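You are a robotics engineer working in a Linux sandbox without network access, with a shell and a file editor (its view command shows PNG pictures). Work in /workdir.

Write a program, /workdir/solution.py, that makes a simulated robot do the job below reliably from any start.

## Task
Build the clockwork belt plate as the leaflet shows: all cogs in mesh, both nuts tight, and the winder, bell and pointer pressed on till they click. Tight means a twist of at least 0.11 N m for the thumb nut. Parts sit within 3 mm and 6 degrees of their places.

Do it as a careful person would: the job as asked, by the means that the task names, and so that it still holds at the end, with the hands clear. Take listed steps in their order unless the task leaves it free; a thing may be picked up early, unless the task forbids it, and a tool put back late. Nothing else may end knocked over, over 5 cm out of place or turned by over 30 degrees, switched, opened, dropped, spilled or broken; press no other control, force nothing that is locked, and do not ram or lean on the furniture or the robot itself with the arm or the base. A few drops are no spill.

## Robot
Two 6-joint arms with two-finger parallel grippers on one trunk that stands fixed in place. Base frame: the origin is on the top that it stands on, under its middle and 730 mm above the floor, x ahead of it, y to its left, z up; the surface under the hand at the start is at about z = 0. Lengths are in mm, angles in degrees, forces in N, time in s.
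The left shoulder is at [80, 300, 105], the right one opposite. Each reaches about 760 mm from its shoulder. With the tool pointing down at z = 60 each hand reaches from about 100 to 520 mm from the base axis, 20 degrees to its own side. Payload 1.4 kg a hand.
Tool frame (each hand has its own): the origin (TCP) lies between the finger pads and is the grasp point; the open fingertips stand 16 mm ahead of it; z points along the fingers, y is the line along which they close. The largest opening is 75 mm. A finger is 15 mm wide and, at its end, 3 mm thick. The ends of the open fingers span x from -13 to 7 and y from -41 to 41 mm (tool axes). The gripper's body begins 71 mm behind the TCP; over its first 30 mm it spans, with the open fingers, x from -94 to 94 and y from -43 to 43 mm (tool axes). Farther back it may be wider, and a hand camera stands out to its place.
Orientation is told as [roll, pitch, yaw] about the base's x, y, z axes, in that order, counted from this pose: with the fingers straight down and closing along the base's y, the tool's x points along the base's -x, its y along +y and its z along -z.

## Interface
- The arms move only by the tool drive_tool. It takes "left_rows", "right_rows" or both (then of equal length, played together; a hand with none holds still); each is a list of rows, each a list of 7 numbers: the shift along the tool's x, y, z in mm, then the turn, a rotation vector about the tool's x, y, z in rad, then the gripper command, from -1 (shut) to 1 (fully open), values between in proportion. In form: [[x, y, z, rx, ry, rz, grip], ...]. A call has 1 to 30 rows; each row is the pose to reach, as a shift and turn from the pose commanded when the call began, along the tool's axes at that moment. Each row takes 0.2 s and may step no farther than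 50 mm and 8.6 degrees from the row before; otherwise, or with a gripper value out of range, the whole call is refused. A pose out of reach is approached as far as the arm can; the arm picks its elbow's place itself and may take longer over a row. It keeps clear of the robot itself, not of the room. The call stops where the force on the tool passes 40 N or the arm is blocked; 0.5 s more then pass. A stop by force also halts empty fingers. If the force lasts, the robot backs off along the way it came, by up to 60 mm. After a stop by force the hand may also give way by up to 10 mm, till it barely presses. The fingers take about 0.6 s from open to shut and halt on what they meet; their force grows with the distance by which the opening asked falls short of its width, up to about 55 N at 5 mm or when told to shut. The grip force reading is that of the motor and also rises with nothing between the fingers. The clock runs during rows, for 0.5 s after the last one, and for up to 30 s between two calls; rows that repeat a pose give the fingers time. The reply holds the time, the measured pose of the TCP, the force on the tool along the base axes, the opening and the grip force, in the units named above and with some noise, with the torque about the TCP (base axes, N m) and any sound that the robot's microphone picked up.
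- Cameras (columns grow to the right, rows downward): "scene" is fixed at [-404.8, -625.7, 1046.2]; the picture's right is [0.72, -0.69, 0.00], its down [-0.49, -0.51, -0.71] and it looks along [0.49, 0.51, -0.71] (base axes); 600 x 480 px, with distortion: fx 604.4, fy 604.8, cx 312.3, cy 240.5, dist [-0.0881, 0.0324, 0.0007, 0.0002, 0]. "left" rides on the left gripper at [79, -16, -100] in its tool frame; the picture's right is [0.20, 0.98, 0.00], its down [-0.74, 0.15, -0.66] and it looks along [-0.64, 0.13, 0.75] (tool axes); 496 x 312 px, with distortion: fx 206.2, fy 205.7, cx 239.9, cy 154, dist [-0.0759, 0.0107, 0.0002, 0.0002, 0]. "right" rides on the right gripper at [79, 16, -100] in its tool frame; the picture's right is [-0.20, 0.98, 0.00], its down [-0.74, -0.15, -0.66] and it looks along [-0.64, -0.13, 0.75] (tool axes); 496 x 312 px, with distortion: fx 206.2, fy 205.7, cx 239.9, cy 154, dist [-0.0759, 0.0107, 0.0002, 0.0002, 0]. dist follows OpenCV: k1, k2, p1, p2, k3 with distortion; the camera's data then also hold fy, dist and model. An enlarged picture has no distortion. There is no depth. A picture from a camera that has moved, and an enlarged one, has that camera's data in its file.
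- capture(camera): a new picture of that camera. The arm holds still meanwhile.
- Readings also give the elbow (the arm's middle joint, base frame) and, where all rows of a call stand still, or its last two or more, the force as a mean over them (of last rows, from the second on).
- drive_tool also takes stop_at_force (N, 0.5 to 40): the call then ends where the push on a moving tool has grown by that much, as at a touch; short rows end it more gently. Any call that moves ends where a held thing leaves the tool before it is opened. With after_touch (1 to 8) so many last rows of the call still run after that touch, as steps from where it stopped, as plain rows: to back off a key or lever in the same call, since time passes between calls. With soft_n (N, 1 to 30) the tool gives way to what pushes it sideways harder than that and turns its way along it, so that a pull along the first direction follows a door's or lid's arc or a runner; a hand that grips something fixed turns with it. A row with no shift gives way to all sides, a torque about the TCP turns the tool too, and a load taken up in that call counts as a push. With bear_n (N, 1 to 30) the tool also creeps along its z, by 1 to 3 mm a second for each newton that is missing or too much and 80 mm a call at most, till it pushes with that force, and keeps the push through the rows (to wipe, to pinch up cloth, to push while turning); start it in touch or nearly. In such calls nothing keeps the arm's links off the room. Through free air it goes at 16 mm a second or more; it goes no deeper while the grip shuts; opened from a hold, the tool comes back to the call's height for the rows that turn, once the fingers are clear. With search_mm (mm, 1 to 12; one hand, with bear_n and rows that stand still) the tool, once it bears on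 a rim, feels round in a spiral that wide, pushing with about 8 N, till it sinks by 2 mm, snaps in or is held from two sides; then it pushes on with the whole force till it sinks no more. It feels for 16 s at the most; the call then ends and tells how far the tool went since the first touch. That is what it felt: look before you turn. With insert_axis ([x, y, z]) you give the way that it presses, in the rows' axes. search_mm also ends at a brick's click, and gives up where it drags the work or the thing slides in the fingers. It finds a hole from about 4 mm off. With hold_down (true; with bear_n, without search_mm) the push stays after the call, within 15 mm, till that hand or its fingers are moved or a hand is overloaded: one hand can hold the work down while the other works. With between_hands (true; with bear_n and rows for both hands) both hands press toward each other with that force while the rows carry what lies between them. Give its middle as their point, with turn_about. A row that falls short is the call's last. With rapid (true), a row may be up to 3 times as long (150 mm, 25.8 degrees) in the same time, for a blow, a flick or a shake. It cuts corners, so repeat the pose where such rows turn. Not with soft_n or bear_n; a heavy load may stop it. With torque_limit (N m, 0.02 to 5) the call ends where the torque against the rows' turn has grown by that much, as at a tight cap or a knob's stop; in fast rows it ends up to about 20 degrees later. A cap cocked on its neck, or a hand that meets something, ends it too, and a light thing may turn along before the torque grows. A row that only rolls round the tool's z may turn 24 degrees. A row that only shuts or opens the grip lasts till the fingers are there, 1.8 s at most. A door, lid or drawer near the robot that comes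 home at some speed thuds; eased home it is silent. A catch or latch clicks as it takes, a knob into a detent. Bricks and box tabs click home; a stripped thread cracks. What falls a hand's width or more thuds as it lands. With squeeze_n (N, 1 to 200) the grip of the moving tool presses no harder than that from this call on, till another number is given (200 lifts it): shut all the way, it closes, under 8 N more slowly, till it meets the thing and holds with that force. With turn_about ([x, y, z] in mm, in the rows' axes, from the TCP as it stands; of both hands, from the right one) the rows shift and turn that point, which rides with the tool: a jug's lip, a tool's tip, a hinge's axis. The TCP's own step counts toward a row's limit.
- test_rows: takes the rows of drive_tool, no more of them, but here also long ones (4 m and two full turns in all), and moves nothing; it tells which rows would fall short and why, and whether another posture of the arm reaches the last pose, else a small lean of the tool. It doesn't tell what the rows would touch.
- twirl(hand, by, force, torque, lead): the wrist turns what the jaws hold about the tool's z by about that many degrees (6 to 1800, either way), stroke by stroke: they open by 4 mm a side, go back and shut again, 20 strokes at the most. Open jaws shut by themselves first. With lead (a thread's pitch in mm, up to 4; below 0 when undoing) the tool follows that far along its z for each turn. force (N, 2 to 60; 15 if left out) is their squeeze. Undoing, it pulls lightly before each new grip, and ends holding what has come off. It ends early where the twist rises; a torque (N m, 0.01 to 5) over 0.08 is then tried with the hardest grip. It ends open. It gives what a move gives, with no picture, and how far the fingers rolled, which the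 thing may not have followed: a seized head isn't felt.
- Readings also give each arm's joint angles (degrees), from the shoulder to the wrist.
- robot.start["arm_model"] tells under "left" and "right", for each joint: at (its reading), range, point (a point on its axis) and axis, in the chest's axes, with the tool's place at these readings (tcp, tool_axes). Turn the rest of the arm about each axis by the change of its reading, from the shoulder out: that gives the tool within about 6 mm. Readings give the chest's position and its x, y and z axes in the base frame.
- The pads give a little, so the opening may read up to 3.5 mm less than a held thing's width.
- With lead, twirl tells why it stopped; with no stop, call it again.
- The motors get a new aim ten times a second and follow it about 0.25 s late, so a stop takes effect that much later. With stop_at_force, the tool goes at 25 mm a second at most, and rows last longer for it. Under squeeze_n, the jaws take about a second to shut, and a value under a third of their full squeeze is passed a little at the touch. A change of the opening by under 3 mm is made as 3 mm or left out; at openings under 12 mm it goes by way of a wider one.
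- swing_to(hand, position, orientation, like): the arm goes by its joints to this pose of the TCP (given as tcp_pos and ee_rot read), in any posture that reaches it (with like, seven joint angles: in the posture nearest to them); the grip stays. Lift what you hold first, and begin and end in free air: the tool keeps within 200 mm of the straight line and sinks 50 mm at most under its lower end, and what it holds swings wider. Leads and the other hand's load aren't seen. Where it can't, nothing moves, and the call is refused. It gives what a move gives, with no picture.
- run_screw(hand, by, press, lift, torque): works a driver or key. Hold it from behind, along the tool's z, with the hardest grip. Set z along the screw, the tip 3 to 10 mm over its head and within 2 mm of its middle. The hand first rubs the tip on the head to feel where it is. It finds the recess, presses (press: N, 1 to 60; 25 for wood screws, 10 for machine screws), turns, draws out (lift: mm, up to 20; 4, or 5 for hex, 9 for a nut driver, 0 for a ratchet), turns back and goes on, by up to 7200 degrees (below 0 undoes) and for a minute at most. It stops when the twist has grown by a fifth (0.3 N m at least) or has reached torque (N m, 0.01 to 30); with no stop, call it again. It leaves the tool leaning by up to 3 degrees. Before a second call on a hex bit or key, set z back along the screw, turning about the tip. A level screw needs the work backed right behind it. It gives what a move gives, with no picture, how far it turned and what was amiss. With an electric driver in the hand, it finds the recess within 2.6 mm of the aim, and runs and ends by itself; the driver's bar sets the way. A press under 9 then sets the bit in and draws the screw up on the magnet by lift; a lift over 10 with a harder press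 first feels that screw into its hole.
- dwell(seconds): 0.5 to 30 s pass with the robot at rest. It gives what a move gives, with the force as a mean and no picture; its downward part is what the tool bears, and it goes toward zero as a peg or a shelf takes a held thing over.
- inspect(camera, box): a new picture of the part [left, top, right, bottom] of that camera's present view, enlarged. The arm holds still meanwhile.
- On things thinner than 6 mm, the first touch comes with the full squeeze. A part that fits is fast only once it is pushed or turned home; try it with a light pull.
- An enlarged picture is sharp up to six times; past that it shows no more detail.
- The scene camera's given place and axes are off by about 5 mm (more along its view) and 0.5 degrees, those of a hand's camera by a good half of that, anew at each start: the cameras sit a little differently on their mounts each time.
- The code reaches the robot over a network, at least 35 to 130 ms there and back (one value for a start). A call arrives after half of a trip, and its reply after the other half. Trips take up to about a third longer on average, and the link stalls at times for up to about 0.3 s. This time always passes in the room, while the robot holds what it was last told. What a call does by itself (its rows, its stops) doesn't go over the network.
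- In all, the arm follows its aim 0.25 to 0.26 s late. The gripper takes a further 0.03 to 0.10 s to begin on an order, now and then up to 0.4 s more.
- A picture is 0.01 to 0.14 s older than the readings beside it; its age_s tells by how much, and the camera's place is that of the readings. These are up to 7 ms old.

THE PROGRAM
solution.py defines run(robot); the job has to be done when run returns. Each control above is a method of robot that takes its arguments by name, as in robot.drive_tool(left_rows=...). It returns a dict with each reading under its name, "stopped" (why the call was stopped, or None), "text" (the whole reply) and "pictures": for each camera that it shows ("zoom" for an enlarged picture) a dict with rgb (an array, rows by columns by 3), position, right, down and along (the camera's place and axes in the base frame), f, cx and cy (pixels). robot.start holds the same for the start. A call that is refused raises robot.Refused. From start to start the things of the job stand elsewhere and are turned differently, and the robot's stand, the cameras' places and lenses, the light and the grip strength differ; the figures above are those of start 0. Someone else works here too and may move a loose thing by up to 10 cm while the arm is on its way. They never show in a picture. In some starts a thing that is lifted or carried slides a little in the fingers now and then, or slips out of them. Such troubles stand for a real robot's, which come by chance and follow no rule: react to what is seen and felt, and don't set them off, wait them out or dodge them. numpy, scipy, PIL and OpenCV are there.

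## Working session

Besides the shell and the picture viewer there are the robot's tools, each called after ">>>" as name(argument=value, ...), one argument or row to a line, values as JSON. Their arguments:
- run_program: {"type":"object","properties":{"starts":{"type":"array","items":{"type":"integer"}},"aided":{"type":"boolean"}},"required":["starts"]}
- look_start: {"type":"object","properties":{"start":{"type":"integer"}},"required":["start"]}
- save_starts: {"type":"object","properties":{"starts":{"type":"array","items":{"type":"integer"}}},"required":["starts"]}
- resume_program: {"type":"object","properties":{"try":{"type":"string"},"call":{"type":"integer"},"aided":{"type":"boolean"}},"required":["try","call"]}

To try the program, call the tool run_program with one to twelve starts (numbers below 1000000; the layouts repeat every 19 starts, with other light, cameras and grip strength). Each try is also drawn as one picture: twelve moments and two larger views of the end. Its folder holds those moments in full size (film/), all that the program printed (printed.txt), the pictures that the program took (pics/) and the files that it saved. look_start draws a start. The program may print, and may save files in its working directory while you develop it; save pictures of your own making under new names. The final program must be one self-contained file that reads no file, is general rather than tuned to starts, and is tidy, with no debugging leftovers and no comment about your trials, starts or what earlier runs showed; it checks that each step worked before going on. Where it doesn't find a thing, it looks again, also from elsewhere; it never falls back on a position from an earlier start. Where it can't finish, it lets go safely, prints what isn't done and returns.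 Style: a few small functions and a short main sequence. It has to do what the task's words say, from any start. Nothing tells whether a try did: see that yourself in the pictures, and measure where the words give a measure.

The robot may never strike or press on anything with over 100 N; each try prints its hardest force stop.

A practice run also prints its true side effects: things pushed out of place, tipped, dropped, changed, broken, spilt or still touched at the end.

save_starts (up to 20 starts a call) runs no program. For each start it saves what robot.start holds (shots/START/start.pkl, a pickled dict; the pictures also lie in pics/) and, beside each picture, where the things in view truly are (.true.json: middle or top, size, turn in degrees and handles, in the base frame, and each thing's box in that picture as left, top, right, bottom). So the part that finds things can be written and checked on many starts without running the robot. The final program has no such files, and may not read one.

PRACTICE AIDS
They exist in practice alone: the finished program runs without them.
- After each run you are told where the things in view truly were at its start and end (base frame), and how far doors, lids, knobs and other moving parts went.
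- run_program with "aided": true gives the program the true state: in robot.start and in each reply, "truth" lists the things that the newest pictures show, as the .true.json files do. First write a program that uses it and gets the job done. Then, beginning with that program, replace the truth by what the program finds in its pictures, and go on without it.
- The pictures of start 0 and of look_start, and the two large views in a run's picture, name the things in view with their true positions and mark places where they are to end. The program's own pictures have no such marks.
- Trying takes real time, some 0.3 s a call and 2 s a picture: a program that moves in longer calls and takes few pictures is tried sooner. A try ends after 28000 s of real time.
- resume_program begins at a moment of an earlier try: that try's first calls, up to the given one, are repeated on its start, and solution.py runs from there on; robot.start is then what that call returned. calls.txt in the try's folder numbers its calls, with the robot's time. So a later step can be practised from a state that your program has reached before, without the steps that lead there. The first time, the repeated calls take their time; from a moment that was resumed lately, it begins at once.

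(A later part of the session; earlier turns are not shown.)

```bash
cd /workdir; ls; wc -l src/*.py; grep -n Setback runs/038_start122/log.txt | head -40
```

```text
build.py
dev
lg.sh
pics
res.sh
runs
shots
solution.py
src
src_old1
src_old2
src_old3
src_old4
src_old5
src_old6
src_old7
src_old8
start0
tools_m.py
view
  146 src/a_geom.py
   83 src/b_view.py
  152 src/c_shape.py
  181 src/d_kit.py
  214 src/e_arm.py
  177 src/f_find.py
  198 src/g_bench.py
  182 src/h_plan.py
  186 src/i_skill.py
  247 src/j_fit.py
   94 src/k_main.py
 1860 total
206:Setback: the left arm stopped: out of reach.
210:Setback: the left arm stopped: out of reach.
214:Setback: the left arm stopped: out of reach.
218:Setback: the left arm stopped: out of reach.
222:Setback: the left arm stopped: out of reach.
226:Setback: the left arm stopped: out of reach.
230:Setback: the left arm stopped: out of reach.
234:Setback: the left arm stopped: out of reach.
238:Setback: the left arm stopped: out of reach.
242:Setback: the left arm stopped: out of reach.
246:Setback: the left arm stopped: out of reach.
250:Setback: the left arm stopped: out of reach.
254:Setback: the left arm stopped: out of reach.
258:Setback: the left arm stopped: out of reach.
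262:Setback: the left arm stopped: out of reach.
266:Setback: the left arm stopped: out of reach.
270:Setback: the left arm stopped: out of reach.
274:Setback: the left arm stopped: out of reach.
278:Setback: the left arm stopped: out of reach.
282:Setback: the left arm stopped: out of reach.
```

```bash
cd /workdir; cat src/i_skill.py
```

```text
# ---------------------------------------------------------------- looking closely

def outline_points(part, pose, margin=4.0):
    points = part.shape.edges[:, :3]
    return apply(pose, (points[::5, None] + corners([-margin] * 3, [margin] * 3) * 0.6).reshape(-1, 3))


def look_round(bench, spot):
    """Takes a hand's camera to one look down at a spot after the other, the easiest first; yields the arm."""
    columns, options = bench.columns(None), []
    for arm, yaw in itertools.product(bench.arms, (0, 55, -55, 100, -100)):
        x, y, _ = spot - arm_base(arm.hand)
        q = arm.raised(shift(*spot[:2]) @ turn(Z, math.degrees(math.atan2(y, x)) + yaw) @ DOWN)
        cost = effort(bench, arm, columns, arm.pose_at(q), 0, 75) + 0.01 * math.hypot(x, y) + 4 * arm.parked
        options.append((cost, q, arm))
    for cost, q, arm in sorted(options, key=lambda option: option[0]):
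        if cost < math.inf:
            take_over(bench, arm)
            arm.opening = 75.0
            arm.travel(q)
            yield arm


def cover_known(bench, arm, view, part):
    """Takes the fingers and the known things out of the search for a part; one that has strayed may be on the plate."""
    for side in 1, -1:
        cover(view, arm.pose, np.array([(x, side * (37.5 + y), z) for z, back, thickness in FINGER
                                        for x in (back, 7) for y in (0, thickness)]))
    if not part.strayed:
        cover(view, bench.plate, bench.landmarks().edges)
    for other in bench.parts:
        if other.on_pin and (other.kind, other.radius) == (part.kind, part.radius):
            cover(view, bench.plate @ other.home(other.yaw), other.shape.edges)
        elif not other.on_pin and other.pose is not None and view.grain(other.pose[:3, 3]) > 0.1:
            cover(view, other.pose, other.shape.edges)


def sweep(bench, part):
    """Looks for a part with the hands' cameras, first where it was last or where the scene camera sees worst."""
    last = [spot * [1, 1, 0] for name, spot in bench.missed if name == part.name][:1]
    spots = last + [apply(bench.board, spot) for spot in grid(*SEARCH_AREA, 135)]
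    for spot in sorted(spots, key=lambda spot: norm(spot - (last[0] if last else arm_base("left")))):
        for arm in itertools.islice(look_round(bench, spot), 1):
            view = arm.look(spot + corners([-130, -130, 0], [130, 130, 30]), 0.5)
            cover_known(bench, arm, view, part)
            search(bench, view, [other for other in bench.parts if other.pose is None and not other.on_pin],
                   [spot + near for near in grid([-130, -130], [130, 130], 90)])
        if part.pose is not None:
            return


def sight_loose(bench, arm, part):
    """Looks closely at a loose part and notes its pose; gives by how much the arm sees it too high."""
    view, finds = arm.look(outline_points(part, part.pose, 20), 0.3), []
    for candidate in part, *twins(part, bench.parts):
        pose, share = find_part(view, candidate, bench, [centre(part, part.pose)], 22, [3, 3, 6, 2, 2, 10])
        if share > SURE and abs(afloat(bench, candidate, pose)) < 15:
            finds.append((share - 0.02 * abs(afloat(bench, candidate, pose)), candidate, pose))
    _, found, pose = max(finds, key=lambda find: find[0], default=(0, None, None))
    if found is not part:
        bench.forget(part)
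        if found:
            part.pose, found.pose = found.pose, pose
        raise Trouble(f"the {part.name} is not where it was")
    if part.radius < 30:
        pose = refine(arm.look(outline_points(part, pose), 0.15), part.shape, pose, [2, 2, 2, 2, 2, 5])
    pose = levelled(pose, pose[2, 3]) if tilt(pose) < 5 else pose
    error = afloat(bench, part, pose)
    bench.note(part, shift(z=-error) @ pose)
    print("  loose", pose[:3, 3], error)
    return error


def sight_held(arm, part, felt=False):
    """Sees anew how a part sits in the hand; its distance from the camera stays if that has been felt."""
    expected = arm.pose @ arm.grip
    view = arm.look(outline_points(part, expected), 0.3 if part.kind == "bar" else max(0.12, part.radius / 120))
    guesses = [at(turn(arm.pose[:3, 1], pitch) @ expected, expected[:3, 3]) for pitch in (-9, 0, 9)]
    pose, share = find_near(view, part, guesses, 8, (3, 3, 3, 4, 4, 15), part.kind in ("cog", "bar"))
    same = refine(view, part.shape, expected, (0.4, 0.4, 0.4, 0.7, 0.7, 5), (0.6, 0.5))
    same_share = agreement(view, part.shape, same).mean()
    if max(share, same_share) < SURE - 0.1:
        raise Trouble(f"the {part.name} is not seen in the hand")
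    if same_share > share - 0.15:  # a small part looks much alike from other distances
        pose = same
    ray = unit(expected[:3, 3] - view.eye)
    arm.grip = inv(arm.pose) @ shift(*felt * ray * (ray @ (expected - pose)[:3, 3])) @ pose


def sight_on_pin(bench, arm, part):
    """Looks at a part on its pin and notes its pose; gives by how much the arm sees it too high."""
    view, plate = sight_plate(bench, arm)
    bench.plate, home = levelled(plate), plate @ part.home(part.yaw)
    screen(view, bench.landmarks(part), plate)
    guesses = [shift(z=height) @ home for height in np.arange(0, part.drop, 4)]
    pose, share = find_near(view, part, guesses, 3, (0.7, 0.7, 3, 1, 1, 15), part.period > 0)
    height, miss = onto_pin(view.eye, part, pose, home)
    print("  check", share, height, miss, tilt(inv(home) @ pose), heading(inv(plate) @ pose))
    if share < SURE - 0.1 or miss > 2.2 or height < -4:
        raise Trouble(f"the {part.name} is not seen on its pin")
    part.yaw = heading(inv(plate) @ pose)
    part.pose = levelled(plate @ part.home(part.yaw), part.seat + height)
    return home[2, 3] - part.seat


def confirm(bench, part, arms=()):
    """Looks whether a part is home, from where these arms stand and then from other sides; or takes it for lost."""
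    for arm in itertools.chain(arms, itertools.islice(look_round(bench, part.pose[:3, 3]), 3)):
        with contextlib.suppress(Trouble):
            sight_on_pin(bench, arm, part)
            part.fitted = part.pose[2, 3] < part.seat + (4 if part.kind in CAPS else 3) and not part.needs_force
            return
    part.fitted = part.fast
    if not part.fitted and not bench.plate_lost:
        bench.missed.insert(0, (part.name, part.pose[:3, 3]))
        part.pose, part.yaw, part.strayed = None, None, True


# ---------------------------------------------------------------- picking and putting

def close_on(arm, width, pose):
    """Shuts the fingers on a part that is at this pose."""
    grip = inv(arm.pose) @ pose
    arm.set_opening(0)
    if abs(arm.width + 1.5 - width) > 3.5:
        arm.set_opening(width + 2 * SPARE)
        raise Trouble("the fingers missed the part")
    grip[1, 3] = 0
    arm.grip = grip


def grab(bench, arm, errand, sight):
    """Looks at the errand's part from just over it and takes it; gives by how much the arm sees it too high."""
    take_over(bench, arm)
    part = errand.part
    for attempt in range(4):
        _, grasp, width = errand.grasp(arm, part.pose)
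        if grasp is None:
            raise Trouble(f"there is no way to take the {part.name}")
        hover = arm.raised(grasp, grasp[2, 3] + 35)
        if attempt == 3 or attempt and abs(hover - arm.q).max() < 17:
            break
        arm.opening = 75.0
        arm.travel(hover)
        error = sight(bench, arm, part)
    arm.opening = width + 2 * SPARE
    arm.approach(shift(z=error) @ grasp, tolerance=1.2)
    errand.planned = errand.target(arm, inv(grasp) @ part.pose, width)[1]
    close_on(arm, width, shift(z=error) @ part.pose)
    return error


def pick(bench, arm, errand):
    grab(bench, arm, errand, sight_loose)
    arm.source, errand.part.pose = arm.pose, None
    arm.lift(20)
    sight_held(arm, errand.part)


def let_go(arm, height=25):
    arm.set_opening(arm.width + 8.5)
    arm.grip = arm.source = None
    arm.lift(height)


def put_down(arm, part, goal):
    """Sets the held part down with the tool at this pose."""
    arm.travel(arm.joints_for(shift(z=20) @ goal))
    arm.slide(shift(z=-6) @ goal)
    part.pose = goal @ arm.grip
    let_go(arm)


def fetch(bench, part):
    """Takes a part in a way that suits its pin, by way of another place if need be; gives the arm and the yaw."""
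    for _ in range(4):
        errand = mounting(bench, part)
        cost, arm = errand.best_arm(part.pose)
        print(part.name, part.pose[:3, 3], arm.hand, cost)
        if cost < 29:
            pick(bench, arm, errand)
            return arm, heading(inv(bench.plate) @ errand.destination(arm))
        arm, errand = plan_relay(bench, part)
        pick(bench, arm, errand)
        put_down(arm, part, errand.destination(arm) @ inv(arm.grip))
    raise Trouble(f"the {part.name} stays out of reach")
```

```bash
cd /workdir; cat src/j_fit.py src/k_main.py
```

```text
# ---------------------------------------------------------------- fitting

TIGHT = 0.28  # N m; well over what is asked, as the reading is a rough one
THREAD = 1950.0  # a nut turns a little farther than this before it meets the bar
BEARING = 12.0  # N; keeps the plate from turning along with a nut
# A part that misses its pin is tried at these offsets, along and across the line of sight.
OFFSETS = (0, 0), (0, 0), (1.2, 0), (-1.2, 0), (0, 1.2), (0, -1.2), (0, 0)
# For each cog: its teeth, the cog on the plate that they mesh with, and that one's teeth.
MESHES = {"copper double cog": [(12, "large gold cog", 24)],
          "middle silver cog": [(16, "copper double cog", 20), (16, "gold double cog", 10)],
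          "single copper cog": [(20, "gold double cog", 16)],
          "small silver cog": [(12, "single copper cog", 20)]}


def partner_yaw(pin, yaw, teeth, partner_pin, partner_teeth):
    x, y, _ = np.subtract(PINS[partner_pin], PINS[pin])
    bearing = math.degrees(math.atan2(y, x))
    return bearing + 180 + (teeth * (bearing - yaw) - 180) / partner_teeth


def meshing_yaw(bench, part, yaw):
    """The yaw close to this one at which a cog's teeth fall between those of the cogs on the plate."""
    cogs = {other.name: (other.pin, other.yaw) for other in bench.parts}
    wishes = [(teeth, partner_yaw(*cogs[other], other_teeth, part.pin, teeth))
              for teeth, other, other_teeth in MESHES.get(part.name, ())]
    if part.name == "gold double cog":  # leaves room for the cog that goes between it and the copper one
        between = partner_yaw(*cogs["copper double cog"], 20, "back middle", 16)
        wishes = [(10, partner_yaw("back middle", between, 16, part.pin, 10))]
    if not wishes:
        return yaw
    phase = sum(np.exp(1j * math.radians(teeth * (wish - yaw))) for teeth, wish in wishes)
    return yaw + np.angle(phase, deg=True) / wishes[0][0]


def height_over(arm, pose):
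    """How far the held part still is over this pose."""
    return (arm.pose @ arm.grip)[2, 3] - pose[2, 3]


def sink(arm, part, home):
    """Lowers the held part onto its pin from close above, with a light push and, if that is not enough, a wiggle."""
    goal = shift(z=part.drop) @ home @ inv(arm.grip)
    holes = [apply(arm.grip, y * Y) for y in ((-76, 76) if part.kind == "bar" else (0,))]
    arm.approach(shift(z=3.5) @ goal, holes, 0.8, 3)
    arm.slide(shift(z=-3) @ goal, speed=3)
    arm.send([arm.aim] * 4, push=[2, 4, 5, 5])
    if part.drop - height_over(arm, home) < (4 if part.kind == "nut" else 6):
        ring = [arm.aim + arm.strain(arm.aim, apply(turn(Z, angle), 1.5 * X)) for angle in range(0, 540, 45)]
        arm.send(ring + [arm.aim] * 2, push=5)
    depth = part.drop - height_over(arm, home)
    arm.slide(shift(z=-9 if depth > 4 and part.kind != "nut" else -4) @ goal, speed=3)
    print("  depth", depth, part.drop - height_over(arm, home), (arm.pose @ arm.grip - home)[:2, 3])


def sight_both(bench, arm, part, yaw, felt):
    """Looks at the held part and at the plate; gives the yaw that the part is to have and its home, as seen."""
    before = arm.grip
    sight_held(arm, part, felt)
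    _, plate = sight_plate(bench, arm, held=part)
    bench.plate = levelled(plate)
    yaw = meshing_yaw(bench, part, yaw + heading(inv(before) @ arm.grip) * (part.kind == "cog"))
    return yaw, plate @ part.home(yaw)


def has_entered(arm, part, home):
    """Whether the held part, as just seen, is on its pin; that, or its touch on the pin's top, corrects its pose."""
    pose = arm.pose @ arm.grip
    height, miss = onto_pin(arm.eye, part, pose, home)
    depth, rough_depth = part.drop - height, part.drop - height_over(arm, home)
    print("  entry", depth, rough_depth, miss, tilt(inv(home) @ pose))
    if miss < 1.6 and rough_depth > 2 and depth > {"nut": 3, "bar": 7}.get(part.kind, 5.5) \
            and (part.kind != "bar" or tilt(inv(home) @ pose) < 3):
        arm.grip = inv(arm.pose) @ home @ shift(z=height) @ turn(Z, heading(inv(home) @ pose))
        return True
    if abs(rough_depth) < 4 and part.kind != "bar":
        arm.grip = inv(arm.pose) @ along_sight(arm.eye, pose, 0.7 * (rough_depth - 0.3))
    return False


def thread_on(bench, arm, part, yaw):
    """Carries a held part over its pin and starts it on it; gives its home as the arm sees it."""
    def over(height):
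        return shift(z=part.drop + height) @ bench.plate @ part.home(yaw) @ inv(arm.grip)

    yaw = meshing_yaw(bench, part, yaw)
    arm.travel(arm.joints_for(over(7 + RISE)))
    for attempt, offset in enumerate(OFFSETS):
        arm.approach(over(7), tries=1)
        yaw, home = sight_both(bench, arm, part, yaw, felt=0 < attempt < 6)
        sight = unit((home[:3, 3] - arm.eye) * [1, 1, 0])
        sink(arm, part, shift(*offset @ np.array([sight, np.cross(Z, sight)])) @ home)
        yaw, home = sight_both(bench, arm, part, yaw, felt=False)
        if has_entered(arm, part, home):
            part.yaw, part.pose = yaw, bench.plate @ part.home(yaw)
            return home
        arm.lift(19)
    raise Trouble(f"the {part.name} does not go on its pin")


def seat(arm, part, home):
    """Lowers a part to its seat; a cog that lands on teeth is lifted and turned a little."""
    pitch = 360 / MESHES[part.name][0][0] if part.name in MESHES else 0
    for step in (0, 0.2, -0.2, 0.4, -0.4, 0.1, -0.1, 0.3, -0.3, 0.5) if pitch else (0, 0):
        goal = home @ turn(Z, step * pitch) @ inv(arm.grip)
        if step:
            arm.slide(at(arm.pose_at(arm.goal), goal[:3, 3] + 8.5 * Z), rest=0)
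            arm.slide(shift(z=8.5) @ goal, rest=0)
        arm.slide(shift(z=-1.5) @ goal, speed=4)
        print("  seat", step, height_over(arm, home), arm.reply[arm.hand + "_force"])
        if height_over(arm, home) < 3:
            return
    if height_over(arm, home) > 12 and arm.source is not None:
        part.pose = part.yaw = None
        arm.lift(part.drop)
        raise Trouble(f"the {part.name} sticks at the top of its pin")


def press(arm, home):
    """Turns a cap its way and pushes it down, harder and harder; True if it clicks."""
    clicks = arm.clicks
    arm.slide(shift(z=1.5) @ home @ inv(arm.grip), speed=4)
    for force in 8, 14, 18, 22, 26, 29:
        arm.send([arm.aim] * 3, push=[force - 3, force, force])
        print("  press", force, height_over(arm, home), (arm.pose @ arm.grip - home)[:2, 3], heading(inv(home) @ arm.pose @ arm.grip), arm.reply[arm.hand + "_force"])
        if arm.clicks > clicks:
            break
    arm.send([arm.aim] * 3, push=[force * 2 / 3, force / 3, 0])
    return arm.clicks > clicks


def stroke_range(arm, grasp):
    """The longest run of clockwise turns of a grasp about its own axis that the arm can follow."""
    bearing = heading(grasp @ DOWN) - SIDE[arm.hand] * arm.joints_for(grasp)[5]
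    poses = [at(turn(Z, bearing + angle), grasp[:3, 3]) @ DOWN for angle in range(112, -113, -7)]
    runs = itertools.groupby(poses, key=lambda pose: slack(arm.joints_for(pose)) > 3)
    return max((list(run) for fine, run in runs if fine), key=len, default=[grasp])


def over_nut(plate, part):
    """The grasp for turning a nut, with the fingertips well clear of the bar."""
    return plate @ part.home(0) @ shift(z=23 + max(0, THREAD - part.turned) / 720) @ DOWN


def driver(bench, part):
    """The arm that has the longest stroke at a nut."""
    return max(bench.arms, key=lambda arm: len(stroke_range(arm, over_nut(bench.plate, part)))
               - 6 * arm.parked - 2 * min(arm.stops, 3))


def twist(arm):
    """The clockwise torque that the hand puts on what it holds."""
    return arm.reply[arm.hand + "_torque"][2]


def tighten(arm):
    """Turns on in small steps for as long as the nut resists; True once it is tight."""
    for _ in range(15):
        last, q = twist(arm), arm.joints_for(arm.pose_at(arm.goal) @ turn(Z, 4))
        if slack(q) < 1:
            return False
        arm.move([q], rest=2, learn=0, push=BEARING)
        print("  twist", twist(arm), arm.aim - arm.q, arm.q[5])
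        if min(last, twist(arm)) > TIGHT or twist(arm) < 0.1:
            break
    return min(last, twist(arm)) > TIGHT


def stroke(arm, poses, pace):
    """Turns a held nut through these poses of the tool, bearing down on it; True if it meets a resistance."""
    route = [q for q in map(arm.joints_for, poses[::-pace][::-1]) if (arm.q[5] - q[5]) * SIDE[arm.hand] > 4]
    arm.send([arm.aim], push=BEARING)
    try:
        if route:
            arm.move(route, spin=23, learn=0, push=BEARING, torque_limit=TIGHT + 0.04)
        return twist(arm) > 0.13
    except Stopped:
        arm.send([arm.aim], push=BEARING)
        return True


def regrip(bench, arm, part, rise):
    """Lets go of a nut, turns back and takes it anew, that much higher up; gives the poses of the next stroke."""
    arm.set_opening(part.hold.width + 3 * SPARE)
    way_back = stroke_range(arm, over_nut(bench.plate, part))[::3][::-1]
    arm.move([arm.joints_for(shift(z=4) @ pose) for pose in way_back], spin=23, learn=0)
    _, plate = sight_plate(bench, arm)
    bench.plate = levelled(plate)
    poses = stroke_range(arm, shift(z=rise) @ over_nut(plate, part))
    arm.approach(poses[0], tolerance=1.8, tries=2)
    close_on(arm, part.hold.width, plate @ part.home(0))
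    return [shift(*(arm.pose - poses[0])[:3, 3]) @ pose for pose in poses]


def screw_down(bench, arm, part):
    """Runs a held nut down its post, stroke by stroke; True once it is tight. One early resistance is only a snag."""
    poses, snagged = stroke_range(arm, arm.pose), False
    for _ in range(40):
        first = arm.q[5]
        resists = stroke(arm, poses, 2 if part.turned < THREAD - 100 and not snagged else 1)
        tight = resists and (snagged or part.turned + abs(arm.q[5] - first) > THREAD) and tighten(arm)
        part.turned, snagged = part.turned + abs(arm.q[5] - first), resists
        print("  stroke", first, arm.q[5], part.turned, twist(arm), resists)
        arm.send([arm.aim])
        if tight:
            return True
        poses = regrip(bench, arm, part, 1.5 * snagged)
    return False


def take_on_pin(bench, part):
    """Grips a part from above that sits on its pin; gives the arm and the part's home as that arm sees it."""
    def final_yaw():
        return {"bar": 0, "pointer": -90, "winder": 180 * round(part.yaw / 180)}.get(part.kind, part.yaw)

    errand = Errand(bench, part, [bench.plate @ part.home(final_yaw())], 10)
    arm = driver(bench, part) if part.kind == "nut" else errand.best_arm(part.pose)[1]
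    error = grab(bench, arm, errand, sight_on_pin)
    return arm, shift(*part.pose[:2, 3], part.seat + error) @ turn(Z, heading(bench.plate) + final_yaw())


def can_finish(bench, arm, part):
    """Whether the grip that brought a part to its pin serves to make it fast; not for caps that must point a way."""
    if part.kind == "nut":
        return tilt(arm.grip) > 176 and arm is driver(bench, part)
    return part.kind not in ("winder", "pointer") and tilt(arm.grip) > 140


def fit(bench, part):
    """Brings a part to its pin, or takes it anew there, and makes it fast; then looks whether it is home."""
    if part.on_pin:
        square = True
        arm, home = take_on_pin(bench, part)
    else:
        arm, yaw = fetch(bench, part)
        home = thread_on(bench, arm, part, yaw)
        square = can_finish(bench, arm, part)
    if square and part.kind == "nut":
        part.fast |= screw_down(bench, arm, part)
    elif square and part.kind in CAPS:
        part.fast |= press(arm, home)
    elif square:
        seat(arm, part, home)
    part.yaw = heading(inv(bench.plate) @ arm.pose @ arm.grip)
    let_go(arm, part.drop + 10)
    confirm(bench, part, [arm])
    if not part.fitted and (square or not part.on_pin):
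        raise Trouble(f"the {part.name} has not gone home")
# ---------------------------------------------------------------- the job

TRIES = 20


def locate(bench, part):
    if bench.plate_lost or part.pose is None and not part.strayed and len(bench.missed) < 3:
        survey(bench)
    if part.pose is None:
        sweep(bench, part)
    if part.pose is None:
        part.strayed = True
        bench.missed.clear()
        raise Trouble(f"the {part.name} is not found")
    twin = next((other for other in bench.parts if other.name == part.name and other is not part), part)
    if twin.pose is not None and not twin.on_pin and twin.pose[1, 3] > part.pose[1, 3]:  # left goes to the left post
        part.pose, twin.pose, part.strayed, twin.strayed = twin.pose, part.pose, twin.strayed, part.strayed


def note_loss(bench, arm, part):
    """Notes that a part has left the hand; if that was over its pin, it may be on it."""
    spot, home = (arm.pose @ arm.grip)[:3, 3], bench.plate @ part.home(0)
    bench.missed.insert(0, (part.name, spot))
    if norm((spot - home[:3, 3])[:2]) < 8:
        part.pose, part.yaw = home, heading(inv(bench.plate) @ arm.pose @ arm.grip)


def free_hands(bench, part):
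    """Puts back what a hand still holds, unless it is on its pin, and lifts the open hands."""
    for arm in bench.arms:
        if arm.grip is not None and not part.on_pin:
            part.strayed = True
            arm.set_opening(0)
            put_down(arm, part, arm.source) if arm.width > 2 else note_loss(bench, arm, part)
        if not arm.parked:
            arm.grip = arm.source = None
            arm.set_opening(max(arm.opening, arm.width + 8.5))
            arm.move([arm.raised(arm.pose)], speed=15)


def install(bench, part):
    """Fits a part; after a setback it frees the hands, looks how things stand and goes on from there."""
    in_doubt = False
    while not part.fitted:
        try:
            if in_doubt:
                free_hands(bench, part)
                if part.on_pin:
                    confirm(bench, part)
            else:
                locate(bench, part)
                fit(bench, part)
            in_doubt = False
        except (Trouble, bench.robot.Refused) as trouble:
            print(f"Setback: {trouble}.")
            part.setbacks, in_doubt = part.setbacks + 1, True
            if part.setbacks == TRIES:
                raise Trouble(f"the {part.name} could not be fitted") from trouble
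            if part.setbacks % 4 == 0 and part.pose is not None and not part.on_pin:
                bench.forget(part)
    bench.missed.clear()
    for arm in bench.arms:
        arm.stops = 0


def prepare(bench):
    """Finds the things and lets each arm learn its errors while the plate is bare; what fails here is tried anew."""
    with contextlib.suppress(Trouble):
        survey(bench)
        for arm in bench.arms:
            with contextlib.suppress(Trouble):
                take_over(bench, arm)


def withdraw(bench, part):
    """Lets go and takes the hands away."""
    with contextlib.suppress(Trouble, bench.robot.Refused):
        free_hands(bench, part)
    for arm in bench.arms:
        with contextlib.suppress(Trouble, bench.robot.Refused):
            arm.park()


def run(robot):
    bench = Bench(robot)
    prepare(bench)
    try:
        for part in bench.parts:
            install(bench, part)
    except Trouble as trouble:
        print(f"Giving up: {trouble}.")
    withdraw(bench, part)
    left = [part.name for part in bench.parts if not part.fitted]
    print("Not fitted: " + ", ".join(left) if left else "All parts are fitted.")
```

```bash
cd /workdir; sed -n 180,222p runs/038_start122/log.txt | cut -c1-260; tail -8 runs/038_start122/log.txt | cut -c1-260
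```

```text
== step 7 black pillar: call 272, 1110 s, sim 410
black pillar [272.75 382.02   8.72] left 6.06394242761105
    v074_loose_black_pillar 0.72 (array([270.49, 382.35,   8.04]), 1.4)
  loose [270.34 382.19   8.21] -0.39309184915175344
   gap [[ 0.26 -0.19 -3.13]] [ 0.19  0.9  -0.03 -0.27  0.12 -0.06] [-20.99   0.77 122.79  57.28  89.28  -3.74]
   gap [[-0.43 -1.16 -2.45]] [ 0.16  0.65  0.06 -0.1  -0.09  0.11] [-20.99   0.77 122.79  57.28  89.28  -3.74]
   gap [[-0.22  0.01 -2.13]] [ 0.11  0.63 -0.02 -0.13  0.21  0.16] [-20.99   0.77 122.79  57.28  89.28  -3.74]
    v075_held_black_pillar 0.66 [ 1.12  1.1  -2.24 -0.11  3.76  0.41]
   gap [[-0.35  0.02 -0.9 ]] [-0.05  0.17  0.    0.05 -0.11  0.09] [ 29.79  22.59  82.33  75.63  88.24 -14.05]
    v076_held_black_pillar 0.67 [-0.06 -0.09 -0.05 -0.4  -0.08  0.02]
    v077_plate 0.71 [328.42  51.9    0.36   0.08   0.11  -0.25] 1104
   gap [[ 0.19 -0.07  2.22]] [ 0.05 -0.26 -0.18  0.17  0.11  0.13] [ 30.65  22.55  83.11  74.91  88.62 -13.63]
   gap [[ 0.05  1.2  -1.59]] [-0.15 -0.38  0.86 -0.71  0.02 -0.17] [ 30.65  22.55  83.11  74.91  88.62 -13.63]
   gap [[ 0.41 -0.9   3.14]] [ 0.12 -0.45 -0.17  0.06  0.04  0.01] [ 30.65  22.55  83.11  74.91  88.62 -13.63]
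  depth 5.220589255199023 9.562692704712184 [ 1.1 -0.2]
    v078_held_black_pillar 0.61 [-0.34 -0.    0.32 -0.55 -0.14  0.03]
    v079_plate 0.69 [329.57  52.24  -0.98   0.12  -0.08  -0.1 ] 1075
  entry 7.791013668972461 8.30146055971511 0.5719977978926793 0.15067244057712142
  seat 0 0.21284562452659728 [0.6, 0.4, 2.9]
    v080_plate 0.71 [332.35  51.56  -0.57   0.04  -0.52  -0.02] 1099
    v081_pin_black_pillar 0.73 [ 0.64 -0.8  -3.36 -0.12  0.42  0.68]
  check 0.7313707 -1.6987459282069508 0.6253700013847 0.4419889007111069 -59.17808436903927
== step 8 black pillar: call 307, 1224 s, sim 468
    v082_plate 0.65 [330.88  52.48  -0.6   -0.02   0.     0.15] 1249
    scene black pillar 0.00 None
    ! 324 drive_tool None ["left hand out of reach, approached as far as the arm can: row 21 (row 21: the arm would meet the robot's body; short by 8.0 mm and 3.0 degrees)"]
Setback: the left arm stopped: out of reach.
    v083_plate 0.65 [330.88  52.48  -0.61  -0.02   0.     0.15] 1249
    scene black pillar 0.00 None
    ! 343 drive_tool None ["left hand out of reach, approached as far as the arm can: row 21 (row 21: the arm would meet the robot's body; short by 8.0 mm and 2.0 degrees)"]
Setback: the left arm stopped: out of reach.
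    v084_plate 0.65 [330.88  52.47  -0.61  -0.02   0.     0.15] 1249
    scene black pillar 0.00 None
    ! 362 drive_tool None ["left hand out of reach, approached as far as the arm can: row 21 (row 21: the arm would meet the robot's body; short by 10.0 mm and 3.0 degrees)"]
Setback: the left arm stopped: out of reach.
    v085_plate 0.65 [330.88  52.47  -0.6   -0.02   0.     0.15] 1249
    scene black pillar 0.00 None
    ! 381 drive_tool None ["left hand out of reach, approached as far as the arm can: row 21 (row 21: the arm would meet the robot's body; short by 12.0 mm and 3.0 degrees)"]
Setback: the left arm stopped: out of reach.
    v086_plate 0.65 [330.88  52.47  -0.6   -0.02   0.     0.15] 1249
    scene black pillar 0.00 None
    ! 400 drive_tool None ["left hand out of reach, approached as far as the arm can: row 21 (row 21: the arm would meet the robot's body; short by 10.0 mm and 3.0 degrees)"]
Setback: the left arm stopped: out of reach.
         ~~~~~~~~^^^^^^^^^^^^
  File "solution.py", line 1844, in install
    raise Trouble(f"the {part.name} could not be fitted") from trouble
<run_path>.Trouble: the black pillar could not be fitted

Giving up: the black pillar could not be fitted.
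Not fitted: black pillar, bridge bar, thumb nut, thumb nut, butterfly winder, silver bell, red pointer
== step 15 : call 689, 1927 s, sim 798
```

```bash
cd /workdir; cat src/e_arm.py src/h_plan.py
```

```text
# ---------------------------------------------------------------- arms

# How far each joint trails its aim as it turns down and up its scale, at first guess.
TRAIL = np.array([[-0.45, -1.4, -0.8, -0.7, -0.75, -0.65], [0.45, 0.9, 0.8, 0.75, 0.75, 0.65]])
LEEWAY = np.array([0.3, 0.6, 0.7, 1.2, 0.5, 0.5])  # more than this comes from a touch, not from friction
SURE_RUN = np.array([0.5, 2.6, 0.8, 0.8, 0.5, 0.5])  # a shorter run may leave a joint stuck
NOT_WORTH_IT = np.array([0.08, 0.1, 0.1, 0.15, 0.2, 0.3])  # no joint turns back for less
RUN_UP = np.array([0.7, 0, 0, 0, 1.5, 1.2])  # keeps the joints sliding that a descent leaves at rest
STIFFNESS = np.array([80, 80, 80, 10, 10, 10.0])  # of the joints, in N m a radian
CRUISE, RISE = 115.0, 19.0
ASIDE, REST = np.array([-145, 25, 77, 78, 90, 0.0]), np.array([-145, 50, 52, 68, 90, 0.0])  # out of the scene's view
FINGERTIP = np.array([7.0, 0, 16])
# A finger, from its root to its tip: the tool's z, the x of its back and its thickness.
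FINGER = np.array([(-70, -94, 32), (-55, -94, 30), (-40, -62, 22), (-22, -43, 12), (-11.2, -32, 7.6), (16, -5, 2.8)])


def finger_at(z):
    return np.interp(z, FINGER[:, 0], FINGER[:, 1]), np.interp(z, FINGER[:, 0], FINGER[:, 2])


def finger_outline(opening):
    edges = np.vstack([path([(7, 2.97, 15), (7, 7.64, -11.2), (7, 12, -22)]),
                       path([(7, 0.9, 15.7), (7, 1.5, 16), (7, 2.1, 16), (7, 2.7, 15.6)], 0.15)])
    edges[:, 1] += opening / 2
    return Shape([edges, edges * [1, -1, 1, 1, -1, 1]])


def behind_fingers(points, mount, opening):
    """Which points, given in the camera's frame, the gripper hides."""
    along = np.geomspace(0.01, 0.8, 40)[:, None, None]
    x, y, z = apply(mount, points * (1 - along * 130 / np.maximum(norm(points, axis=1, keepdims=True), 130))).T
    far = apply(mount, unit(points) * np.linspace(60, 150, 40)[:, None, None]).T
    nearer = np.linspace(60, 150, 40) < norm(points, axis=1, keepdims=True)
    x, y, z = (np.hstack([a, np.where(nearer, b, 99)]) for a, b in zip((x, y, z), far))
    back, thickness = finger_at(z)
    side = abs(y) - opening / 2
    return ((x < 7.4) & (x > back) & (z < 16.4) & (((side > -0.4) & (side < thickness + 0.4)) | (z < -58))).any(axis=1)


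class Arm:
    """One arm. Its poses are true ones: the readings, corrected by what its camera has seen."""

    def __init__(self, robot, hand):
        self.robot, self.hand, self.opening, self.clicks, self.stops = robot, hand, 75.0, 0, 0
        self.note(robot.start)
        self.trails = np.array([TRAIL, TRAIL + [0, 0, 0, 0.9, 0, 0]])  # with the hand open and shut
        self.lens = inv(tool_reading(robot.start, hand)) @ camera_pose(robot.start["pictures"][hand])
        self.plate_sightings = []
        self.fingers = SURE, None  # the share of their edges that was seen at best, and their tip in the camera's frame
        self.grip = None  # the pose of what it holds, in the tool's frame
        self.source = None  # the tool's pose where it took that
        self.set_errors(np.zeros(15))
        self.command = self.q
        self.sync()

    def note(self, reply):
        self.reply, self.q = reply, inverse(self.hand, tool_reading(reply, self.hand))
        self.clicks += bool(re.search("heard:.*(snap|click)", reply.get("text", "")))

    def set_errors(self, errors):
        self.errors, self.offsets = errors, errors[:6]
        self.stand = shift(*errors[6:8]) @ turn(Z, errors[8])
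        self.mount = self.lens @ from_vector(errors[9:])

    def pose_at(self, q):
        return self.stand @ forward(self.hand, q + self.offsets)

    def joints_for(self, pose):
        return inverse(self.hand, inv(self.stand) @ pose) - self.offsets

    @property
    def pose(self):
        return self.pose_at(self.q)

    @property
    def eye(self):
        return apply(self.pose, self.mount[:3, 3])

    @property
    def width(self):
        return self.reply[self.hand + "_grip_width"]

    @property
    def parked(self):
        return abs(self.goal - REST).max() < 5

    def fit_errors(self):
        """Finds the joints' and the camera's errors from where the plate and the fingers were seen."""
        def misfit(errors):
            self.set_errors(errors)
            gaps = [to_vector(inv(self.pose_at(q)) @ camera @ inv(self.mount)) / [0.7, 0.7, 0.7, 0.25, 0.25, 0.3]
                    for q, camera in self.plate_sightings]
            if self.fingers[1] is not None:
                gaps.append((apply(self.mount, self.fingers[1]) - FINGERTIP) / 0.25)
            return np.concatenate([*gaps, errors / [2, 2, 2, 2, 2, 2, 10, 10, 0.7, 3, 3, 3, 0.3, 0.3, 0.3]])
        self.set_errors(least_squares(misfit, self.errors, loss="soft_l1").x)

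    def anchor(self, command):
        """Commands a posture outright: rows only tell steps, whose errors add up."""
        T = forward(self.hand, command)
        angles = Rotation.from_matrix((T @ DOWN)[:3, :3]).as_euler("xyz", degrees=True)
        with contextlib.suppress(self.robot.Refused):
            self.note(self.robot.swing_to(hand=self.hand, position=T[:3, 3].tolist(), orientation=angles.tolist()))
            self.command = command

    def sync(self):
        """Makes the present posture the one that is aimed at."""
        self.aim = self.goal = self.q
        self.anchor(self.q)

    def rows(self, aims):
        start = inv(forward(self.hand, self.command))
        steps = [to_vector(start @ forward(self.hand, aim)) for aim in aims]
        return {self.hand + "_rows": [np.r_[step[:3], np.radians(step[3:]), self.opening / 37.5 - 1].tolist()
                                      for step in steps]}

    def strain(self, q, force):
        """How far the soft joints have to aim ahead for the fingertips to push with this force."""
        tips = [apply(self.pose_at(q + step), 8 * Z) for step in np.vstack([np.zeros(6), 0.01 * np.eye(6)])]
        return (np.array(tips[1:]) - tips[0]) @ force / 10 * math.degrees(1) ** 2 / STIFFNESS

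    def send(self, aims, push=0.0, **options):
        """Drives through these joint aims, a row each, bearing down with a push."""
        self.aim, pushes = aims[-1], np.broadcast_to(push, len(aims))
        commands = [aim + self.strain(aim, -Z * push) if push else aim for aim, push in zip(aims, pushes)]
        commands = np.clip(commands, LOWEST + 0.5, HIGHEST - 0.5)
        for first in range(0, len(aims), 30):
            try:
                self.note(self.robot.drive_tool(**self.rows(commands[first:first + 30]), **options))
                reason = self.reply["stopped"] or "out of reach" * ("out of reach" in self.reply["text"])
                self.command = self.q if reason else commands[first:first + 30][-1]
            except self.robot.Refused as refusal:
                reason = refusal
            if reason:
                self.stops += 1
                self.sync()
                raise Stopped(f"the {self.hand} arm stopped: {reason}")

    def move(self, route, speed=35.0, spin=7.5, rest=1, learn=0.3, **options):
        """Takes the joints through a route, aiming ahead by their friction; speed and spin are those of a row."""
        aims, run, rapid, trail = [self.aim], np.zeros(6), spin > 8, self.trails[int(self.opening == 0)]
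        for goal in route:
            lead, run = aims[-1] - self.goal, goal - self.goal
            moving = (run * lead > 0) | (abs(run) > NOT_WORTH_IT)
            turning = moving & ((run * lead <= 0) | (abs(lead) < TRAIL[1] / 4))
            lead = np.where(turning, np.where(run > 0, trail[1], trail[0]), lead)
            start, self.goal = self.goal + lead, np.where(moving, goal, self.goal)
            count = row_count(self.hand, start, self.goal + lead, speed, spin)
            aims += list(np.linspace(start, self.goal + lead, 1 + count)[int(rapid or not turning.any()):])
        self.send(aims[1:] + aims[-1:] * rest, rapid=rapid, **options)
        for side, sliding in enumerate((run < -SURE_RUN, run > SURE_RUN)):
            trail[side] += learn * sliding * np.clip(self.aim - self.q - trail[side], -0.7, 0.7)
        trail[:] = np.clip(trail, TRAIL - LEEWAY, TRAIL + LEEWAY)

    def slide(self, pose, speed=5.0, rest=1):
        """Goes straight to a pose close by."""
        start = self.pose_at(self.goal)
        step = to_vector(inv(start) @ pose)
        count = 1 + int(norm(step) / 12)
        route = [self.joints_for(start @ from_vector(step * (k + 1) / count)) for k in range(count)]
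        self.move(route, speed, rest=rest, learn=0)

    def lift(self, height, speed=12.0):
        self.slide(shift(z=height) @ self.pose_at(self.goal), speed, rest=0)

    def approach(self, goal, points=(FINGERTIP,), tolerance=1.0, tries=4):
        """Comes down to a pose with a run-up, again and again till these points of the tool are in place."""
        q = self.joints_for(goal)
        start = self.joints_for(shift(z=RISE) @ goal) - RUN_UP
        self.anchor(self.command)
        for _ in range(tries):
            self.move([start, q], speed=7, learn=np.array([0.5, 0.85, 0.5, 0.4, 0.4, 0.4]))
            print("   gap", apply(self.pose, np.array(points)) - apply(goal, np.array(points)), self.q - q, q)
            gaps = apply(self.pose, np.array(points)) - apply(goal, np.array(points))
            if norm(gaps * [1, 1, 0.4], axis=1).max() < tolerance:
                return

    def raised(self, pose, height=CRUISE):
        """The pose at that height at least, leaning outwards as far as the arm needs it to."""
        position = np.r_[pose[:2, 3], max(height, pose[2, 3])]
        hinge = np.cross(unit((position - arm_base(self.hand)) * [1, 1, 0]), Z)
        options = [self.joints_for(at(turn(hinge, lean) @ pose, position)) for lean in range(0, 61, 3)]
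        return max(options, key=lambda q: min(slack(q), 6))

    def travel(self, q):
        """Goes up, across and down to these joint angles."""
        start, end = ASIDE if self.parked else self.raised(self.pose_at(self.goal)), self.raised(self.pose_at(q))
        across = [self.raised(self.pose_at(between), CRUISE - 3) for between in np.linspace(start, end, 4)[1:-1]]
        self.move([start, *across, end, q])

    def park(self):
        if not self.parked:
            start = self.raised(self.pose_at(self.goal))
            self.move([start, np.r_[min(start[0], 20), ASIDE[1:]], ASIDE, REST], speed=42, rest=0)

    def set_opening(self, opening, **options):
        self.opening = min(75.0, opening)
        self.send([self.aim] * 2, **options)

    def look(self, points, grain=0.25):
        """A view of the points by the hand's camera, with pixels about that wide."""
        time.sleep(0.2)
        camera = self.pose @ self.mount
        depth = apply(inv(camera), points)[:, 2].mean()
        zoom = np.clip(depth / grain / self.robot.start["pictures"][self.hand]["f"], 1, 6)
        view = photograph(self.robot, self.hand, camera, points, zoom)
        view.screens.append(functools.partial(behind_fingers, mount=self.mount, opening=self.width))
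        return view


def row_count(hand, start, end, speed, spin):
    poses = [forward(hand, q) for q in np.linspace(start, end, 5)]
    steps = np.array([to_vector(inv(a) @ b) for a, b in itertools.pairwise(poses)])
    return max(1, math.ceil(4 * max(norm(steps[:, :3], axis=1).max() / speed, norm(steps[:, 3:], axis=1).max() / spin)))
# ---------------------------------------------------------------- planning

SIGHT = unit(FINGERTIP - [79, 0, -100])  # from the hand's camera to the fingertips
SPARE = 6.0  # between each open finger and the part that it comes down to
LYING_LEANS = 0, 15, 30, 45, 51, 57, 60, 63, 66, 72, 80, 90, 102, 115, 130, 138, 160  # from a part's axis
TIP_CORNERS = np.array([(-5, 0, 16), (7, 0, 16.0)])


@functools.cache
def hand_points(opening):
    """Points on the fingers, the gripper's body and the camera, in the tool's frame."""
    points = []
    for z in 16, 12, 8, 4, 0, -5, -11, -16, -22, -30, -40, -55, -70:
        back, thickness = finger_at(z)
        points += [(x, side * (opening / 2 + y), z) for x in np.linspace(back, 7, 3 + int((7 - back) / (7 - z / 5)))
                   for y in (0, thickness) for side in (1, -1)]
    points += itertools.product((-94, -50, -10, 30), (-45, 0, 45), (-71, -110, -170))
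    points += itertools.product((64, 94), (-30, -15, 0, 15, 30), (-86, -100, -114))
    return np.array(points, float)


def clearance(bench, columns, pose, opening):
    """The room that the hand has to spare at this pose, at most 6 mm; below 0 it may touch something."""
    local = hand_points(round(opening))
    points, lever = apply(pose, local), norm(local[:, [0, 2]] - [0, 16], axis=1)
    floor = points[:, 2] - 0.035 * np.maximum(lever - 8, 0)
    if (floor < ground(bench, points, 2)).any():
        return -1.0
    near = columns[norm(columns[:, :2] - pose[:2, 3], axis=1) < 200 + columns[:, 2]]
    gaps = norm(points[:, None, :2] - near[:, :2], axis=2) - near[:, 2] - 1.5 - 0.03 * lever[:, None]
    return np.where(floor[:, None] > near[:, 3] + 0.6, 6, gaps).min(initial=6)


def effort(bench, arm, columns, pose, rise, opening):
    """How awkward it is to come down to this pose from that much higher; infinite if it can't be done."""
    q = arm.joints_for(pose)
    room = slack(q)
    room = min(room, slack(arm.joints_for(shift(z=rise) @ pose))) if room > 3 else room
    spare = clearance(bench, columns, pose, opening) if room > 3 else -1
    if spare < 0:
        return math.inf
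    grazing = max(0, math.degrees(math.acos(-pose[2, :3] @ SIGHT)) - 34)  # a flat view tells depth badly
    posture = 0.04 * abs(q[5]) + 0.05 * abs(q[4] - 90) + 0.25 * max(0, 55 - q[2])
    return posture + max(0, 8 - room) + max(0, 6 - body_gap(q) / 5) + 1.5 * (6 - spare) + (grazing / 14) ** 2


@functools.cache
def hand_at(height, yaw, lean):
    """The tool's pose in a part's frame, with its lower fingertip corner at that height."""
    pose = turn(Z, yaw) @ turn(Y, -lean) @ DOWN @ shift(z=-11)
    return shift(z=height - apply(pose, TIP_CORNERS)[:, 2].min()) @ pose


def astride(bench, grasp, point, width):
    """The tool, turned like this, with its fingertips as far down past a point as the ground lets them; or None."""
    up = unit(grasp[2, :3] * [1, 0, 1])
    grasp = at(grasp, point) @ shift(-1 + 5.5 * np.clip(up[0] / 0.3, -1, 1), 0, -16)
    tips = apply(grasp, corners([-5, -width / 2 - SPARE - 3, 16], [7, width / 2 + SPARE + 3, 16]))
    depth = min(7, (tips[:, 2] - ground(bench, tips) - 0.1).min() / (grasp[2, :3] @ up))
    return grasp @ shift(*-depth * up) if depth > 1.8 else None


def grasps(bench, part, pose):
    """Ways to hold a part that is at this pose, as (cost, the tool's pose, the width held)."""
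    lying = part.lying_holds and (tilt(pose) > 35 or part.kind == "bar" and pose[2, 3] < BAR_STAND - 5)
    leans = (0,) if part.kind == "nut" and part.on_pin else (0, 8, 16, 24, 32, -8, -16)
    if lying:
        leans = sorted({side * lean for lean in LYING_LEANS for side in (1, -1)})
    chance = np.random.default_rng(part.setbacks)
    for hold in part.lying_holds if lying else [part.hold]:
        for yaw, lean in itertools.product(hold.yaws, leans):
            grasp = pose @ hand_at(hold.height, yaw, lean)
            cost = 0.1 * abs(lean) + 6 * (part.kind == "nut" and lean != 0)
            if grasp[2, 2] > -0.68 or lying and abs(grasp[2, 1]) > 0.45:
                continue
            if lying:
                grasp, cost = astride(bench, grasp, apply(pose, hold.height * Z), hold.width), 10 * abs(grasp[2, 1])
            if grasp is not None:  # after a setback other ways come first
                yield cost + chance.uniform(0, min(6, 3 * part.setbacks)), grasp, hold.width


def cheapest(options):
    return min(options, key=lambda option: option[0])


class Errand:
    """A part that is to be taken to any one of some poses, coming down to it from that much higher."""

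    def __init__(self, bench, part, targets, rise):
        self.bench, self.part, self.targets, self.rise = bench, part, targets, rise
        self.columns, self.known, self.planned = bench.columns(part), {}, targets[0]

    def choices(self, grip):
        """The targets, each with a cost of its own."""
        return [(0, target) for target in self.targets]

    def target(self, arm, grip, width):
        """The easiest target for the part if it is held like this: (effort, pose)."""
        key = arm.hand, width, *grip.round(2).flat
            self.known[key] = cheapest(
                (cost + effort(self.bench, arm, self.columns, target @ inv(grip), self.rise, width + 7), target)
                for cost, target in self.choices(grip))

    def destination(self, arm):
        """The target that suits the part as it is held now, or else the one that was planned."""
        cost, target = self.target(arm, arm.grip, arm.width)
        return target if cost < math.inf else self.planned

    def grasp(self, arm, pose):
        """The easiest way to take the part from this pose: (effort in all, the tool's pose, the width held)."""
        options = [(cost + effort(self.bench, arm, self.columns, grasp, 22, width + 2 * SPARE), grasp, width)
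                   for cost, grasp, width in grasps(self.bench, self.part, pose)]
        best = math.inf, None, None
        for cost, grasp, width in sorted(options, key=lambda option: option[0])[:60]:
            if cost < best[0]:
                cost += self.target(arm, inv(grasp) @ pose, width)[0]
                best = cheapest([best, (cost, grasp, width)])
        return best

    def best_arm(self, pose):
        """The arm for which it is easiest: (effort, arm)."""
        return cheapest((self.grasp(arm, pose)[0] + 4 * arm.parked + 3 * min(arm.stops, 3), arm)
                        for arm in self.bench.arms)


class Righting(Errand):
    """A fallen part that is to be set down at a place, as nearly upright as the hand can turn it."""

    def choices(self, grip):
        poses = [self.part.set_down(turn(Z, yaw) @ turn(Y, lean) @ DOWN @ at(grip, 0))
                 for yaw in range(0, 360, 20) for lean in (-45, -30, 0, 30, 45)]
        least = min(map(tilt, poses))
        return [(0.5 * tilt(pose), shift(*self.targets[0][:3, 3]) @ pose) for pose in poses if tilt(pose) < least + 50]


def mounting(bench, part):
    """The errand of putting a part on its pin; the winder is turned its way only once it is there."""
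    yaws = {"bar": [0], "pointer": [-90]}.get(part.kind, range(0, 360, 15))
    return Errand(bench, part, [bench.plate @ part.home(yaw) for yaw in yaws], part.drop + 7 + RISE)


def free_places(bench, part):
    """For each free spot on the board, the nearest to the robot first, the poses in which a part may lie there."""
    columns, posture = bench.columns(part), ON_ITS_SIDE if part.kind == "winder" else np.eye(4)
    spots = [apply(bench.board, spot) + BOARD_TOP * Z for spot in grid([-85, -330], [130, 330], 30)]
    spots = [spot for spot in spots
             if (norm(columns[:, :2] - spot[:2], axis=1) - columns[:, 2]).min() > part.radius + 14
             and (ground(bench, spot + circle(part.radius + 12, 0)[:, :3]) == BOARD_TOP).all()]
    return [[shift(*spot) @ turn(Z, yaw) @ posture for yaw in range(0, 360, 15)]
            for spot in sorted(spots, key=lambda spot: norm((spot - [270, 0, 0]) * [1, 0.5, 0]))[:30]]


def relays(bench, part):
    """Ways to bring a part to a place from which one of the arms can mount it: (effort, arm, errand)."""
    onward = mounting(bench, part)
    for targets in free_places(bench, part):
        targets = targets[::2] if part.period == 360 else targets
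        costs = [onward.best_arm(target)[0] for target in (targets if part.period == 360 else targets[:1])]
        if min(costs) < math.inf:
            errand = Errand(bench, part, [target for target, cost in zip(targets, itertools.cycle(costs))
                                          if cost < min(costs) + 4], 22)
            cost, arm = errand.best_arm(part.pose)
            yield cost + min(costs), arm, errand


def rightings(bench, part):
    """The same for a part that has fallen over, and that may have to be turned more than once."""
    for targets in free_places(bench, part)[::3] if part.strayed and tilt(part.pose) > 25 else ():
        errand = Righting(bench, part, targets, 22)
        yield *errand.best_arm(part.pose), errand


def plan_relay(bench, part):
    """An arm and an errand that bring a part closer to being mounted."""
    for ways in relays, rightings:
        options = list(itertools.islice((way for way in ways(bench, part) if way[0] < math.inf), 4))
        if options:
            return cheapest(options)[1:]
    bench.forget(part)
    raise Trouble(f"there is no way to bring the {part.name} within reach")
```

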